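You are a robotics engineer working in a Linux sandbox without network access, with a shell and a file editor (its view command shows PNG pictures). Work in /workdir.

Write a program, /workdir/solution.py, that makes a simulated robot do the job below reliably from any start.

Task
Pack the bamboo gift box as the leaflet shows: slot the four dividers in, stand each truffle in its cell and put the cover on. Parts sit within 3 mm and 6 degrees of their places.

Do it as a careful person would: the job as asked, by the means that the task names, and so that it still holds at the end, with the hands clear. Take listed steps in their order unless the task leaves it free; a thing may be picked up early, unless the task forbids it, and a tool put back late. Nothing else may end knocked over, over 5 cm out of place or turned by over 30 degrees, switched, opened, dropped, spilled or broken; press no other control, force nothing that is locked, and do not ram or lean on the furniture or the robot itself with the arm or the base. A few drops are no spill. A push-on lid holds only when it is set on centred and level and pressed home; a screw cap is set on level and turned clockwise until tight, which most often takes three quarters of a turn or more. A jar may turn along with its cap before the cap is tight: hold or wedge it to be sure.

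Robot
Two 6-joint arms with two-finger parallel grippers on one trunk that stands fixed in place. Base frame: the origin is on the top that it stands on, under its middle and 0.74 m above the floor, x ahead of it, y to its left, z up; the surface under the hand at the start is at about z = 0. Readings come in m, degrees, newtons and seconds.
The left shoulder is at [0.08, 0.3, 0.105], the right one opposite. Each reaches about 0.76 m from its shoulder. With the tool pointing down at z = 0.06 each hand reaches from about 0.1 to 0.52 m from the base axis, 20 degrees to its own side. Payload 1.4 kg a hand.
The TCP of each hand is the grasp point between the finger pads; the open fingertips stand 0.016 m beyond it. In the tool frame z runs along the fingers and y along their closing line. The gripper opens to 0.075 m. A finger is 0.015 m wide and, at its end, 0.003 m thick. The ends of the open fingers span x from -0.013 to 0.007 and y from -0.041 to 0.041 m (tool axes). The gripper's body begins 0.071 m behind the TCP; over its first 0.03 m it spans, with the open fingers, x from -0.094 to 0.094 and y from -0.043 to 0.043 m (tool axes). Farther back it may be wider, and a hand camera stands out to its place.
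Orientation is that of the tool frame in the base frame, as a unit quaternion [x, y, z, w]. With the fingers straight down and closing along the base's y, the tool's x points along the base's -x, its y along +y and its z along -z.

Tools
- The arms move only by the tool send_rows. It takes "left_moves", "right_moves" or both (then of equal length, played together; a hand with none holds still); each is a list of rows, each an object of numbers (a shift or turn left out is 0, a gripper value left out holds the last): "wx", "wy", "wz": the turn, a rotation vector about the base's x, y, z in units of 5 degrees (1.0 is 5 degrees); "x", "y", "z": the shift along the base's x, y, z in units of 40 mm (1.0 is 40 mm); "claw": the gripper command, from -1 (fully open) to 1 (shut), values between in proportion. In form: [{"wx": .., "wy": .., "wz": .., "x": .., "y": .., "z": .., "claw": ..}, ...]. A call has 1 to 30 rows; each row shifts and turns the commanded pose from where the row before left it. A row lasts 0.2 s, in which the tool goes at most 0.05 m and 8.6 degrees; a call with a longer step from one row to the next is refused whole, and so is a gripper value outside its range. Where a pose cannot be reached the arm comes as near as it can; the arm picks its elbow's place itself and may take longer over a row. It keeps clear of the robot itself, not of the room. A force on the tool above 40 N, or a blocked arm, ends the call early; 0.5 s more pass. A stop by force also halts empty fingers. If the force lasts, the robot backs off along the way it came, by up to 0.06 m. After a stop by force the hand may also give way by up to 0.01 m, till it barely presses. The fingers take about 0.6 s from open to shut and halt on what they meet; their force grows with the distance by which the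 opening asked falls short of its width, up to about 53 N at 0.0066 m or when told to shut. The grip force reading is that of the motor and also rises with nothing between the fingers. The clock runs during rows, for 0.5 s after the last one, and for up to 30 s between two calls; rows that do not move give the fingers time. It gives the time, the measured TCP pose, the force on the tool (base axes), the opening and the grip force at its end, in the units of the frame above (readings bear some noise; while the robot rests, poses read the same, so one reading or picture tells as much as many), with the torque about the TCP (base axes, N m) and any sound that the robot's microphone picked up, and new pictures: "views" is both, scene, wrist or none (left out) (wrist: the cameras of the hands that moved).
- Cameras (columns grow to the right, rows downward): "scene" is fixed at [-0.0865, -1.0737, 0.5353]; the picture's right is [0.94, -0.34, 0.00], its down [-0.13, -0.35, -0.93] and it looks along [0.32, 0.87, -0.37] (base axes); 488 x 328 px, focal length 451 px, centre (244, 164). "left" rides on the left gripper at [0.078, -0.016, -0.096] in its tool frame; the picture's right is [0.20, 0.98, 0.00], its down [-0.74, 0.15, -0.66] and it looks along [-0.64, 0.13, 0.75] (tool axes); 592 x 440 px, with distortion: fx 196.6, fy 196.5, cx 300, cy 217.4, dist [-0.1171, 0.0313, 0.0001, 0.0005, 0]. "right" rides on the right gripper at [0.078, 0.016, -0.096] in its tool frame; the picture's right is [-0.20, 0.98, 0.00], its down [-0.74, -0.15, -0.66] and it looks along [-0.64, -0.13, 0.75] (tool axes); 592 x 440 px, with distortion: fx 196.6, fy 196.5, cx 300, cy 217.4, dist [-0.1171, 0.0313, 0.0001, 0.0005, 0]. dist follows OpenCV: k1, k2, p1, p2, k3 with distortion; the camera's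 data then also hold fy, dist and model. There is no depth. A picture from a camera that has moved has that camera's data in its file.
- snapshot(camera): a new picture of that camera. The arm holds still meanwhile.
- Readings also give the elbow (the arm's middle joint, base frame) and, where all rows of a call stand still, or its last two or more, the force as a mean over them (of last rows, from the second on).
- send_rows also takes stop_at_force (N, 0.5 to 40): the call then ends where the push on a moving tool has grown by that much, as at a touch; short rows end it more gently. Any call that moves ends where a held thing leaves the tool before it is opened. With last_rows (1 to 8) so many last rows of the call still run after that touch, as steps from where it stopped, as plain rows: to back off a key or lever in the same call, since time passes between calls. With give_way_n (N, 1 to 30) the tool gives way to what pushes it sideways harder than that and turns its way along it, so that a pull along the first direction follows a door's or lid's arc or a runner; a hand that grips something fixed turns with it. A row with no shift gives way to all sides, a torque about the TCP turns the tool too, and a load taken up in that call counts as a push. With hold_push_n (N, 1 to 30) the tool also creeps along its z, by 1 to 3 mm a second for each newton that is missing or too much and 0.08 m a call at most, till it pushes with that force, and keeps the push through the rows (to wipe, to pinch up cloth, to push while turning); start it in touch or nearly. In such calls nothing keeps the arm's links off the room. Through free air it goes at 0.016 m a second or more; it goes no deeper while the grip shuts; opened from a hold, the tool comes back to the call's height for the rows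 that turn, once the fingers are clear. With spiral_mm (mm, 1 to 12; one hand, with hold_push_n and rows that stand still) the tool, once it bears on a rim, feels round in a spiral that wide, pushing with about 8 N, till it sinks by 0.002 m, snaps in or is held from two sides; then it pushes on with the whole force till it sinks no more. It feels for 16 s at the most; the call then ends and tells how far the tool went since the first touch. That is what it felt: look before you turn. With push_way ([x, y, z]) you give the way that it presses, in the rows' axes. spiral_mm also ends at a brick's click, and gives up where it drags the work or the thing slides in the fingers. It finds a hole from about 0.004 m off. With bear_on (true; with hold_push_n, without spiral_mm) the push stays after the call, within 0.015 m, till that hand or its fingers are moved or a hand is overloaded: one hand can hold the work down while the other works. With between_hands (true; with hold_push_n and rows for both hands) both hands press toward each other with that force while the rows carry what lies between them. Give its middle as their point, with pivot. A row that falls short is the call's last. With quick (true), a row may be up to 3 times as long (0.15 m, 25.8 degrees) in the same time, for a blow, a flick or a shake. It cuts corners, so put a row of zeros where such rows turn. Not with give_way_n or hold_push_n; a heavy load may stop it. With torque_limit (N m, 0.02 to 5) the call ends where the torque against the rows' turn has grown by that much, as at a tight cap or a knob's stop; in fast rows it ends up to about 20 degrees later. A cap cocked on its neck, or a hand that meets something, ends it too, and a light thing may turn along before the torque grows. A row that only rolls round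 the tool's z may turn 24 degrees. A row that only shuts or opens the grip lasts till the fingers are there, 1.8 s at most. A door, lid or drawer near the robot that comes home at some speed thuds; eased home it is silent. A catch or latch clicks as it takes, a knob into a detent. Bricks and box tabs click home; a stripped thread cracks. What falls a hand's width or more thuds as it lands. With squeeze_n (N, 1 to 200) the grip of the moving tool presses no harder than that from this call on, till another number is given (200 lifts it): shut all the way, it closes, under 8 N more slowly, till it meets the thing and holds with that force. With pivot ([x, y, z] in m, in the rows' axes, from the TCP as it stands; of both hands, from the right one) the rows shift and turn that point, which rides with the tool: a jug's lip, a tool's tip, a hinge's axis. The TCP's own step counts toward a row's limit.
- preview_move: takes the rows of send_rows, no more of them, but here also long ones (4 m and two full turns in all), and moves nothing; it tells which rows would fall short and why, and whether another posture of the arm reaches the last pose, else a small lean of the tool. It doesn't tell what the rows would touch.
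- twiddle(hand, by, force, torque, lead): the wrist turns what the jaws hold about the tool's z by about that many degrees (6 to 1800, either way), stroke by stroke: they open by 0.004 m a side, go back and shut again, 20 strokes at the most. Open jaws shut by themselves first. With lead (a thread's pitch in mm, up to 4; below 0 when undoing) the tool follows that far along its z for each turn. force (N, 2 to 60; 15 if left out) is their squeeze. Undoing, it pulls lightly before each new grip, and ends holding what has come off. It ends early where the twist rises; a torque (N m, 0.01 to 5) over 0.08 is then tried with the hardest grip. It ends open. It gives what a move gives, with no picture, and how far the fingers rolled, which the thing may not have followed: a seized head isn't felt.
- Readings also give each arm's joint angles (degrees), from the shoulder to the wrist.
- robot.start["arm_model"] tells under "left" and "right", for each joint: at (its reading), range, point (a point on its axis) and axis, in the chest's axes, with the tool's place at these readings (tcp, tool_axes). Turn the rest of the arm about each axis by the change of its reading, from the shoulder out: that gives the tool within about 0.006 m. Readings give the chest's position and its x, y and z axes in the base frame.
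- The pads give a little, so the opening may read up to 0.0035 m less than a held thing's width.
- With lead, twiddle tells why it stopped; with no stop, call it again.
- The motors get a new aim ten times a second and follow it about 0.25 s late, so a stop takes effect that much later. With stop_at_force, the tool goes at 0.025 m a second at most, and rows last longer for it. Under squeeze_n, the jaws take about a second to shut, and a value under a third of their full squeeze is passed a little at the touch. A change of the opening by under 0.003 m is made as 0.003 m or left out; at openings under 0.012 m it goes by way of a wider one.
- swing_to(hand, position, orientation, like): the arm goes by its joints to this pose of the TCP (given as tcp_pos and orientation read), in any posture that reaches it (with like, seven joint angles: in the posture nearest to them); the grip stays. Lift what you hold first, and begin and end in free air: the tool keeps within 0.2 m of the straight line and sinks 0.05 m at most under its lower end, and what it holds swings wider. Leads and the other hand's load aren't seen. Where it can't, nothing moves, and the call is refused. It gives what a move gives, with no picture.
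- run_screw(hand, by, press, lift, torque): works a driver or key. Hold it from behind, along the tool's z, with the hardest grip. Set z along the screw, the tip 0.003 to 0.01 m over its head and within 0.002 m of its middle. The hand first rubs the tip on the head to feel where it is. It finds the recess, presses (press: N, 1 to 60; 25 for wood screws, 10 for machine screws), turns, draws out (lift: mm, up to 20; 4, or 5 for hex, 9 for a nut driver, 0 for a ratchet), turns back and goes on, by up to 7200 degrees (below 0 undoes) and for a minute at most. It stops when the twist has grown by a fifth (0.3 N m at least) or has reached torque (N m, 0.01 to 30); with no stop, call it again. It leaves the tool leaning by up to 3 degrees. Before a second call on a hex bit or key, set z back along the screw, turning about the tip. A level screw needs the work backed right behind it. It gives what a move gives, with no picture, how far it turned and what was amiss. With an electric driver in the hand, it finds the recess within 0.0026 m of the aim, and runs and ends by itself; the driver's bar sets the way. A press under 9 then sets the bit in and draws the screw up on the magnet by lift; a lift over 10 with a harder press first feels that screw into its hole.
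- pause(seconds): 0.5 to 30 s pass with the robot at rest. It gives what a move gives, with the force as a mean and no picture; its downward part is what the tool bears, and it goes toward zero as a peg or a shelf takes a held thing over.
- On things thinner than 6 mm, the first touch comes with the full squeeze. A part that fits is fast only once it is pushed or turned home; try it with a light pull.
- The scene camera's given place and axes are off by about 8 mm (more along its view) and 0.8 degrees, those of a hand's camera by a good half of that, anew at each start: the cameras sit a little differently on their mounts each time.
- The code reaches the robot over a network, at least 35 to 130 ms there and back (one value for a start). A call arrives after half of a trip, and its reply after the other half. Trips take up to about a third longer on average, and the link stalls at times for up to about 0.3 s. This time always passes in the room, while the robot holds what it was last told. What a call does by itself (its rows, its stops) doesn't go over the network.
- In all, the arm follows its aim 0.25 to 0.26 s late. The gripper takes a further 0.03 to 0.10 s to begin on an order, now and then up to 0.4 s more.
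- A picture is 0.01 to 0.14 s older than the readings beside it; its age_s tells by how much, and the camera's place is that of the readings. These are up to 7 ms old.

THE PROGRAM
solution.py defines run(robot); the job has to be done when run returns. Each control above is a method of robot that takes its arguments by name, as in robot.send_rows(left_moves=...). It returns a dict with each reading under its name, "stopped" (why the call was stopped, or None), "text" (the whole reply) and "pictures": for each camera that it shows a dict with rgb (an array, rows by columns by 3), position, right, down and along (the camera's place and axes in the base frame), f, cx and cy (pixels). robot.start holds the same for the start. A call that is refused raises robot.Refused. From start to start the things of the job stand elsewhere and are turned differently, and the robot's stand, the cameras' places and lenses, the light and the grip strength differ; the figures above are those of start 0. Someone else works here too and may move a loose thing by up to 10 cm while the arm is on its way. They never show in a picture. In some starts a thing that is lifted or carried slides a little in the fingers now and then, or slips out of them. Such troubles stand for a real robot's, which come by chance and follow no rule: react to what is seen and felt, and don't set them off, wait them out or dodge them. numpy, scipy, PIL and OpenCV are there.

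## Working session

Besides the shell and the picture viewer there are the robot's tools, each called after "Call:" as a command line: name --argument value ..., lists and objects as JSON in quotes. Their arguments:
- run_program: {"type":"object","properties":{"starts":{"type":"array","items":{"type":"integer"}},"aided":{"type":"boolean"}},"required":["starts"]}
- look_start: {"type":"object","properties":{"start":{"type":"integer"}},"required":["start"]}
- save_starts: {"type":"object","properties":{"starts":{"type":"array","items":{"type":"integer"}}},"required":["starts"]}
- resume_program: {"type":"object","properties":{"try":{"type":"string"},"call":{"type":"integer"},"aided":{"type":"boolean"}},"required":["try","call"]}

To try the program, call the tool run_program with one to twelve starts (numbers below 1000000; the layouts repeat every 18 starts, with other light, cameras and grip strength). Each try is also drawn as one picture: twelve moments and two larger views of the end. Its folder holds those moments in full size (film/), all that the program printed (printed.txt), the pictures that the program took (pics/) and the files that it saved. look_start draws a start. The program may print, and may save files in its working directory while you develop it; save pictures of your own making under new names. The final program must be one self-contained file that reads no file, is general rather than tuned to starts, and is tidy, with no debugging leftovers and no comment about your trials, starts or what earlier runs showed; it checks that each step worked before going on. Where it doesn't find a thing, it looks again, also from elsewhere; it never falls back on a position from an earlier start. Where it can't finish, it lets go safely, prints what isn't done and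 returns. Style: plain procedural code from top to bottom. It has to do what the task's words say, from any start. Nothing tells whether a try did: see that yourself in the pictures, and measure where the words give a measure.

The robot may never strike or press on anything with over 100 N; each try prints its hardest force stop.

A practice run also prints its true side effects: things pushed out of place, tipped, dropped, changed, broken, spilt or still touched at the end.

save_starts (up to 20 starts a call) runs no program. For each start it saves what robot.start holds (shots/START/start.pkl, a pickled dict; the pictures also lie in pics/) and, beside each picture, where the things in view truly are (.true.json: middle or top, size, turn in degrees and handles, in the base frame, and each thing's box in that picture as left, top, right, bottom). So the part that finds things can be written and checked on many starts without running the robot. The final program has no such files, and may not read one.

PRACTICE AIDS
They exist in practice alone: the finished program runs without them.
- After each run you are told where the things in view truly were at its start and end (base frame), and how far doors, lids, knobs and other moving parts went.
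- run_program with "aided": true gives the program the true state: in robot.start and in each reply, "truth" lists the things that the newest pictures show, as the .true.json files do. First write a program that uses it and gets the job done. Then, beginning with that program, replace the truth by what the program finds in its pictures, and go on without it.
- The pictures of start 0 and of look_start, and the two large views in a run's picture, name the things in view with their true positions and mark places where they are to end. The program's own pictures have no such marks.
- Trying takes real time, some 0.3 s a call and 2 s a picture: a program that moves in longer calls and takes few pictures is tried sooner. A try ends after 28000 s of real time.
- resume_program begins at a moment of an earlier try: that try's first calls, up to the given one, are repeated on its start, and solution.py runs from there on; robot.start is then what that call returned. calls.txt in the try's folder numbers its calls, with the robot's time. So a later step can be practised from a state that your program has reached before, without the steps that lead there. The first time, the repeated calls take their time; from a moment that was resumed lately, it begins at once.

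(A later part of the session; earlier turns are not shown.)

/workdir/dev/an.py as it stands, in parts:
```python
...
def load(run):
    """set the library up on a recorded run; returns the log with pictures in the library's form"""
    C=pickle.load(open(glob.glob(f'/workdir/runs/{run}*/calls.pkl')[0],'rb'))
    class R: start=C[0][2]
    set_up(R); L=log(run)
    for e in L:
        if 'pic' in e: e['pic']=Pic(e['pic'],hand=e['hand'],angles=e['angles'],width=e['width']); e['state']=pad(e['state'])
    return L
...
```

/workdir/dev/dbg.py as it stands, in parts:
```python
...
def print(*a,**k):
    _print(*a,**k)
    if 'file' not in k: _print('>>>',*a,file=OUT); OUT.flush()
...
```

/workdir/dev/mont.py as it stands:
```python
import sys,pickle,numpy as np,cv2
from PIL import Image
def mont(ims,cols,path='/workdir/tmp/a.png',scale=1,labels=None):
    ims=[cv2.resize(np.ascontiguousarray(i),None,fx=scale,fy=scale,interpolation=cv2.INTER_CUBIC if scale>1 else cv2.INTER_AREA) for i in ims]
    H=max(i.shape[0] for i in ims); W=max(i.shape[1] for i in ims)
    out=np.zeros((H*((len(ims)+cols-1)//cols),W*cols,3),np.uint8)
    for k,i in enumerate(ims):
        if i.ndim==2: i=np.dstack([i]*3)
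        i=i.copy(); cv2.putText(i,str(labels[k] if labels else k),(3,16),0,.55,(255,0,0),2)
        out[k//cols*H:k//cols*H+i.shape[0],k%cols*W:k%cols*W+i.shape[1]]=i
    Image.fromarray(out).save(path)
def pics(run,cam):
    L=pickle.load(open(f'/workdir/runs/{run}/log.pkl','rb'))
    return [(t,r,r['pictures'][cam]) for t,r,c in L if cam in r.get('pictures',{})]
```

Call:
run_program --starts '[12,8]' --aided true

```text
start 12: the program ran to its end; ended at 535 s after 502 calls; force stops 0; side effects: none; picture: runs/042_start12/film.png
truly, at the start (base frame, m): bamboo gift box middle [0.248, 0.07, 0.013], turned -170.0 degrees; notched divider middle [0.192, 0.301, 0.021], turned -78.0 degrees; notched divider middle [0.228, 0.309, 0.021], turned -78.0 degrees; notched divider middle [0.263, 0.316, 0.021], turned -78.0 degrees; notched divider middle [0.298, 0.323, 0.021], turned -78.0 degrees; dark chocolate truffle middle [0.187, -0.164, 0.014], turned -163.0 degrees; dark chocolate truffle middle [0.394, 0.168, 0.014], turned 41.0 degrees; dark chocolate truffle middle [0.309, -0.305, 0.014], turned -18.0 degrees; dark chocolate truffle middle [0.467, -0.075, 0.014], turned -68.0 degrees; white chocolate truffle middle [0.335, -0.367, 0.014], turned 82.0 degrees; white chocolate truffle middle [0.468, -0.126, 0.014], turned 82.0 degrees; white chocolate truffle middle [0.438, 0.081, 0.014], turned 125.0 degrees; white chocolate truffle middle [0.17, -0.082, 0.014], turned 127.0 degrees; pink chocolate truffle middle [0.339, -0.198, 0.02], turned -156.0 degrees; clear box cover middle [0.573, 0.37, 0.03], turned 131.0 degrees; divider stand middle [0.245, 0.312, 0.01], turned -78.0 degrees
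truly, at the end (base frame, m): bamboo gift box middle [0.248, 0.07, 0.013], turned -170.0 degrees; notched divider middle [0.192, 0.301, 0.021], turned -78.0 degrees; notched divider middle [0.228, 0.309, 0.021], turned -78.0 degrees; notched divider middle [0.263, 0.316, 0.021], turned -78.0 degrees; notched divider middle [0.298, 0.323, 0.021], turned -78.0 degrees; dark chocolate truffle middle [0.187, -0.164, 0.014], turned -163.0 degrees; dark chocolate truffle middle [0.394, 0.168, 0.014], turned 41.0 degrees; dark chocolate truffle middle [0.309, -0.305, 0.014], turned -18.0 degrees; dark chocolate truffle middle [0.467, -0.075, 0.014], turned -68.0 degrees; white chocolate truffle middle [0.335, -0.367, 0.014], turned 82.0 degrees; white chocolate truffle middle [0.468, -0.126, 0.014], turned 82.0 degrees; white chocolate truffle middle [0.438, 0.081, 0.014], turned 125.0 degrees; white chocolate truffle middle [0.17, -0.082, 0.014], turned 127.0 degrees; pink chocolate truffle middle [0.339, -0.198, 0.02], turned -156.0 degrees; clear box cover middle [0.573, 0.37, 0.03], turned 131.0 degrees; divider stand middle [0.245, 0.312, 0.01], turned -78.0 degrees
open 1 3 ['+3.1 -3.1', '+3.1 -3.1', '+3.1 -4.1', '+3.1 -3.1', '+3.1 -4.0']
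open 1 3.3 ['+3.1 -3.1', '+3.1 -4.0', '+3.1 -3.1', '+3.1 -3.1', '+3.1 -3.1']
open 1 3.6 ['+4.1 -4.1', '+4.1 -4.1', '+4.1 -4.1', '+4.0 -4.0', '+4.1 -3.1']
open 1 4 ['+4.1 -4.1', '+4.1 -4.1', '+4.0 -4.0', '+4.1 -4.1', '+4.1 -4.1']
open 1 4.5 ['+4.9 -4.0', '+5.0 -3.1', '+4.9 -2.8', '+5.0 -4.0', '+5.0 -4.0']
open 200 3 ['+3.1 -4.0', '+3.1 -3.1', '+3.1 -3.1', '+3.1 -4.1', '+3.1 -4.0']
open 200 3.3 ['+3.1 -4.1', '+3.1 -3.1', '+3.1 -4.1', '+3.1 -4.0', '+3.1 -4.1']
open 200 3.6 ['+4.0 -3.1', '+4.0 -3.1', '+4.1 -3.1', '+4.1 -4.1', '+4.1 -4.1']
open 200 4 ['+4.1 -4.1', '+4.1 -4.1', '+4.1 -3.1', '+4.0 -3.1', '+4.1 -4.1']
open 200 4.5 ['+5.0 -3.1', '+4.9 -2.8', '+5.0 -4.0', '+5.0 -4.0', '+4.9 -4.0']
close 2 -1.2 -4.0 -4.0 -3.1 -4.0 -1.8 -4.1 -4.0 -1.0 -4.1
close 2.7 -4.1 -4.0 -4.0 -3.1 -4.0 -3.1 -4.1 -4.0 -4.0 -4.1
close 3.3 -4.0 -4.0 -4.0 -3.1 -4.1 -3.1 -3.1 -4.0 -4.1 -3.1
close 3.7 -4.0 -3.1 -4.0 -4.0 -4.0 -4.0 -4.0 -3.1 -4.0 -4.0
close 4.2 -6.2 -6.2 -4.0 -4.0 -4.0 -6.2 -6.2 -4.1 -6.2 -6.2

start 8: the program ran to its end; ended at 511 s after 502 calls; force stops 0; side effects: none; picture: runs/042_start8/film.png
truly, at the start (base frame, m): bamboo gift box middle [0.324, 0.184, 0.013], turned -93.0 degrees; notched divider middle [0.193, 0.364, 0.021], turned -80.0 degrees; notched divider middle [0.264, 0.377, 0.021], turned -80.0 degrees; notched divider middle [0.299, 0.383, 0.021], turned -80.0 degrees; dark chocolate truffle middle [0.23, -0.032, 0.017], turned -6.0 degrees; dark chocolate truffle middle [0.453, 0.286, 0.014], turned 138.0 degrees; dark chocolate truffle middle [0.493, 0.136, 0.014], turned 154.0 degrees; dark chocolate truffle middle [0.375, -0.234, 0.014], turned -136.0 degrees; white chocolate truffle middle [0.153, 0.128, 0.014], turned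 34.0 degrees; white chocolate truffle middle [0.18, 0.051, 0.014], turned -129.0 degrees; white chocolate truffle middle [0.497, -0.072, 0.014], turned -101.0 degrees; white chocolate truffle middle [0.186, -0.131, 0.014], turned -164.0 degrees; pink chocolate truffle middle [0.318, -0.141, 0.02], turned -21.0 degrees; clear box cover middle [0.513, 0.432, 0.03], turned -12.0 degrees; divider stand middle [0.246, 0.373, 0.01], turned -80.0 degrees; slate board middle [0.334, -0.079, 0.003], turned -93.0 degrees
truly, at the end (base frame, m): bamboo gift box middle [0.324, 0.184, 0.013], turned -93.0 degrees; notched divider middle [0.193, 0.364, 0.021], turned -80.0 degrees; notched divider middle [0.264, 0.377, 0.021], turned -80.0 degrees; notched divider middle [0.299, 0.383, 0.021], turned -80.0 degrees; dark chocolate truffle middle [0.23, -0.032, 0.017], turned -6.0 degrees; dark chocolate truffle middle [0.453, 0.286, 0.014], turned 138.0 degrees; dark chocolate truffle middle [0.493, 0.136, 0.014], turned 154.0 degrees; dark chocolate truffle middle [0.375, -0.234, 0.014], turned -136.0 degrees; white chocolate truffle middle [0.153, 0.128, 0.014], turned 34.0 degrees; white chocolate truffle middle [0.18, 0.051, 0.014], turned -129.0 degrees; white chocolate truffle middle [0.497, -0.072, 0.014], turned -101.0 degrees; white chocolate truffle middle [0.186, -0.131, 0.014], turned -164.0 degrees; pink chocolate truffle middle [0.318, -0.141, 0.02], turned -21.0 degrees; clear box cover middle [0.513, 0.432, 0.03], turned -12.0 degrees; divider stand middle [0.246, 0.373, 0.01], turned -80.0 degrees; slate board middle [0.334, -0.079, 0.003], turned -93.0 degrees
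open 1 3 ['+3.1 -4.1', '+3.1 -4.1', '+3.1 -3.1', '+3.1 -4.1', '+3.1 -4.0']
open 1 3.3 ['+3.1 -4.1', '+3.1 -4.0', '+3.1 -4.1', '+3.1 -4.1', '+3.1 -4.1']
open 1 3.6 ['+4.1 -4.1', '+3.1 -4.0', '+3.1 -4.0', '+4.1 -4.1', '+4.1 -2.9']
open 1 4 ['+4.1 -4.1', '+4.1 -4.1', '+4.1 -3.1', '+4.1 -3.1', '+4.1 -3.1']
open 1 4.5 ['+4.1 -3.1', '+4.1 -4.1', '+4.1 -3.1', '+4.1 -4.1', '+4.1 -3.1']
open 200 3 ['+3.1 -3.1', '+3.1 -3.1', '+3.1 -4.0', '+3.1 -3.1', '+3.1 -4.0']
open 200 3.3 ['+3.1 -4.0', '+3.1 -3.1', '+3.1 -4.0', '+3.1 -4.1', '+3.1 -4.1']
open 200 3.6 ['+4.1 -2.9', '+4.1 -4.1', '+4.1 -2.9', '+3.1 -3.1', '+3.1 -3.1']
open 200 4 ['+4.1 -4.1', '+4.1 -4.1', '+4.1 -4.1', '+4.1 -2.9', '+4.1 -2.9']
open 200 4.5 ['+4.1 -3.1', '+4.1 -2.9', '+4.1 -4.1', '+4.1 -4.1', '+4.1 -4.1']
close 2 -4.0 -0.9 -4.0 -3.1 -3.1 -3.1 -3.1 -4.0 -3.8 -3.1
close 2.7 -3.8 -3.1 -3.1 -4.1 -4.1 -4.1 -3.1 -3.1 -4.1 -4.1
close 3.3 -3.8 -3.8 -4.1 -4.1 -3.8 -3.8 -2.9 -4.1 -3.8 -4.1
close 3.7 -3.8 -3.1 -3.8 -3.8 -4.1 -2.9 -3.8 -3.8 -3.8 -3.8
close 4.2 -3.8 -4.1 -3.8 -6.0 -4.1 -6.0 -6.0 -4.1 -4.0 -6.0
```

```bash
cd /workdir; for s in 12 13; do T=runs/041_start$s/trace.txt; n=$(grep -n 'Trying again' $T | head -1 | cut -d: -f1); sed -n "$((n-27)),$((n))p" $T | cut -c1-132 | sed 's/ left x/ x/; s/ w2.*//' ; done; python - <<'E'
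exec(open('/workdir/dev/an.py').read())
for run,a,b,pt in (('041_start12',151,154,(.468,-.126)),('041_start13',100,103,(.154,-.143)),('041_start14',53,56,(.474,-.288))):
    L=load(run); print(run,[[t['centre'] for t in L[k]['truth'] if 'truffle' in t['name'] and norm(np.array(t['centre'][:2])-pt)<.03] for k in range(a,b)])
E
```

```text
t301.0 c212 close_in x2 to [204.9  73.9  53. ] miss [ 0.4 -0.3 -0.3  0.  -0.   0.1] F[0.8, -3.0, 0.0]
   track n16 pic51 sup 0.74 innov [-0.5 -0.8  0.9 -0.2 -0.1 -0.2]
t303.7 c215 close_in x2 to [204.4  73.4  53. ] miss [ 0.2 -0.1  0.5 -0.1  0.1 -0.4] F[-0.3, 1.4, -0.1]
   track n16 pic52 sup 0.74 innov [-0.6 -0.6  0.5 -0.2 -0.1 -0.1]
t305.4 c217 slot_in x1 to [203.9  73.1  51. ] miss [ 1.5  0.5  0.3  0.1  0.4 -0.3] F[0.2, 0.1, 1.4]
t306.4 c218 slot_in x1 to [203.6  72.2  50.3] miss [-1.2  0.6  0.6 -0.2 -0.2 -0.1] F[-2.2, 3.9, -1.2]
t307.4 c219 slot_in x1 to [204.3  73.9  49.7] miss [ 0.8 -0.7 -0.7  0.1  0.3  0.2] F[1.6, -4.4, 1.1]
t308.4 c220 slot_in x1 to [204.8  71.9  49.1] miss [-0.2  0.7  0.1 -0.2 -0.3 -0.1] F[-2.1, 3.4, -0.6]
t309.4 c221 slot_in x1 to [203.1  74.2  48.5] miss [ 0.2 -1.1 -0.2  0.1  0.3  0. ] F[1.5, -3.5, 1.1]
t310.4 c222 slot_in x1 to [203.9  73.1  47.9] miss [-0.3  0.   0.6  0.   0.4  0. ] F[-0.8, 2.4, 0.2]
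t311.4 c223 slot_in x1 to [204.6  72.4  47.2] miss [ 0.1  0.1  0.4 -0.1  0.   0. ] F[-2.2, 2.4, 0.6]
t312.4 c224 slot_in x1 to [203.3  73.7  46.5] miss [ 1.5 -0.8  0.5  0.2  0.6 -0.1] F[2.4, -2.5, 5.8]
t313.4 c225 slot_in x1 to [203.4  71.4  45.8] miss [-0.6  0.4  1.4 -0.2  0.1  0.2] F[0.0, 4.1, 1.6]
t314.6 c226 slot_in x1 to [204.5  74.7  45.1] miss [2.3 0.2 1.  0.1 0.1 0. ] F[-0.1, -1.1, 5.7]
t315.6 c227 slot_in x1 to [204.3  71.1  44.4] miss [-0.7  0.4  0.4  0.1  0.  -0.2] F[-2.1, 4.2, 3.9]
t316.8 c228 slot_in x1 to [203.6  74.8  43.6] miss [ 2.  -0.6 -0.7  0.2  0.5  0.2] F[1.6, -3.1, 4.5]
t317.8 c229 slot_in x1 to [202.9  72.3  42.6] miss [-0.1  0.1  0.9  0.2 -0.  -0.2] F[0.1, 3.1, 1.9]
t319.0 c230 slot_in x1 to [204.9  73.2  41.4] miss [ 0.5  0.1  0.7  0.1 -0.  -0.2] F[-1.5, -0.6, 5.2]
t320.1 c231 close_in x1 to [203.9  73.1  40. ] miss [ 0.4 -0.1  0.3  0.2  0.2 -0.2] F[-1.4, 1.4, 6.2]
   track n16 pic53 sup 0.75 innov [-0.1  0.1 -0.3 -0.3  0.   0.1]
t321.9 c233 slot_in x1 to [203.8  72.5  38. ] miss [ 0.2  0.   1.8  0.1  0.  -0.2] F[-0.4, 1.8, 14.9]
t323.6 c234 level_strip x1 to [204.   73.3  64. ] miss [-2.8  0.1 -3.3 -0.6 -1.3 -0.1] F[-0.2, -1.4, -2.4]
t325.2 c235 level_strip x1 to [215.8  75.6  64. ] miss [ 1.5 -0.4  0.5  0.   0.   0.3] F[-2.7, 2.3, -0.3]
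t326.6 c236 level_strip x1 to [215.8  75.6  54. ] miss [-2.8  1.4 -0.6 -0.1 -0.5  0.2] F[0.7, -3.5, 4.8]
t327.9 c237 level_strip x1 to [215.8  75.6  50. ] miss [-2.7  1.   1.2 -0.3 -0.3  0.2] F[-1.3, 0.3, 5.1]
t329.1 c238 level_strip x1 to [215.8  75.6  47. ] miss [-2.6  0.6  0.4 -0.3 -0.7  0.3] F[-1.1, -0.2, 6.6]
t330.0 c239 level_strip x1 to [215.8  75.6  45. ] miss [-2.5  1.1  2.3 -0.1 -0.3  0.1] F[0.4, -2.6, 12.4]
>>> Trying again, as the divider doesn't go down into its slots
   held_strip pic54 [ 0.2 -0.1  0.   0.   0.   0.1]
t302.8 c217 close_in x1 to [300.6  65.6  53. ] miss [ 0.4 -0.3  0.4  0.2  0.3  0. ] F[-0.2, 0.7, 1.7]
   track n16 pic55 sup 0.80 innov [ 0.3 -0.2 -0.4  0.  -0.1 -0.1]
t304.4 c219 slot_in x1 to [300.8  65.5  51. ] miss [-0.  -0.1 -0.4 -0.1 -0.1  0.1] F[-2.3, 1.9, -0.1]
t305.4 c220 slot_in x1 to [300.2  64.7  50.3] miss [ 0.1 -0.9 -0.   0.1  0.   0.1] F[0.8, -1.5, 1.2]
t306.3 c221 slot_in x1 to [301.3  66.2  49.7] miss [-0.2 -0.4  0.1 -0.1 -0.   0.1] F[0.8, -2.5, 1.3]
t307.3 c222 slot_in x1 to [301.2  64.1  49.1] miss [ 0.1  0.5  0.2  0.1  0.  -0. ] F[1.6, -0.5, 0.7]
t308.3 c223 slot_in x1 to [300.3  66.8  48.5] miss [ 0.2 -1.2 -0.6 -0.  -0.1 -0.2] F[2.4, -2.8, 1.0]
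t309.2 c224 slot_in x1 to [300.8  65.5  47.9] miss [-0.9  0.3 -0.6 -0.1 -0.  -0. ] F[1.8, -3.5, 1.2]
t310.2 c225 slot_in x1 to [301.2  64.6  47.2] miss [ 1.  -0.6  1.3  0.2  0.1  0.1] F[-1.9, 4.1, -1.3]
t311.4 c226 slot_in x1 to [300.3  66.3  46.5] miss [ 1.  -1.2  1.   0.4  0.3  0.1] F[2.3, -3.7, 3.6]
t312.4 c227 slot_in x1 to [299.8  64.1  45.8] miss [-0.4 -0.4  1.4  0.2  0.1 -0. ] F[-2.4, 3.4, 1.4]
t313.5 c228 slot_in x1 to [301.7  66.9  45.1] miss [ 0.9 -0.4  1.3  0.1  0.4 -0. ] F[1.8, -1.6, 6.3]
t314.7 c229 slot_in x1 to [300.5  63.5  44.4] miss [-0.9  0.6  1.2  0.  -0.   0.2] F[-1.7, 3.7, 3.9]
t315.8 c230 slot_in x1 to [301.   67.3  43.6] miss [ 1.5 -0.7 -0.7  0.2  0.1  0.4] F[2.6, -3.3, 5.0]
t316.8 c231 slot_in x1 to [299.5  65.1  42.6] miss [ 0.  -0.1 -0.3  0.1  0.  -0. ] F[2.7, -1.8, 5.0]
t317.8 c232 slot_in x1 to [301.8  65.4  41.4] miss [-0.9  0.2  0.2 -0.   0.   0.2] F[-3.6, 3.4, 5.0]
t318.8 c233 close_in x1 to [300.8  65.5  40. ] miss [-0.2 -0.1  0.5  0.   0.1  0.2] F[1.4, -0.6, 9.1]
   track n16 pic56 sup 0.79 innov [-0.7 -0.2 -0.9  0.1  0.1 -0.1]
t320.5 c235 slot_in x1 to [300.   64.5  38. ] miss [-0.3 -0.6  1.9  0.2  0.2  0.2] F[1.1, -1.3, 12.8]
t322.2 c236 level_strip x1 to [300.4  65.3  64. ] miss [-2.6  1.5 -3.2 -0.7 -0.5 -0.5] F[0.0, -0.1, -2.6]
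t323.8 c237 level_strip x1 to [312.4  64.   64. ] miss [-1.1  2.5 -0.3 -0.2 -0.4 -0.7] F[-3.8, 3.5, -0.9]
t325.2 c238 level_strip x1 to [312.4  64.   54. ] miss [ 0.1  0.4  1.1 -0.1 -0.3  0.1] F[-0.7, -3.3, 6.4]
t326.3 c239 level_strip x1 to [312.4  64.   50. ] miss [-0.3  0.4  0.7  0.2 -0.3  0.1] F[0.9, -2.8, 5.6]
t327.3 c240 level_strip x1 to [312.4  64.   47. ] miss [-0.5  0.7  0.5  0.1 -0.2 -0.1] F[1.1, -4.1, 10.1]
t328.3 c241 level_strip x1 to [312.4  64.   45. ] miss [-0.3  0.6  2.2  0.1 -0.2  0.1] F[-5.0, 1.6, 7.4]
t329.4 c242 level_strip x1 to [312.4  64.   43. ] miss [-0.6  0.6  3.8  0.1 -0.2  0.1] F[0.3, -3.9, 17.4]
>>> Trying again, as the divider doesn't go down into its slots
041_start12 [[[0.468, -0.126, 0.014]], [], []]
041_start13 [[[0.154, -0.143, 0.014]], [], []]
041_start14 [[[0.474, -0.288, 0.014]], [], []]
```

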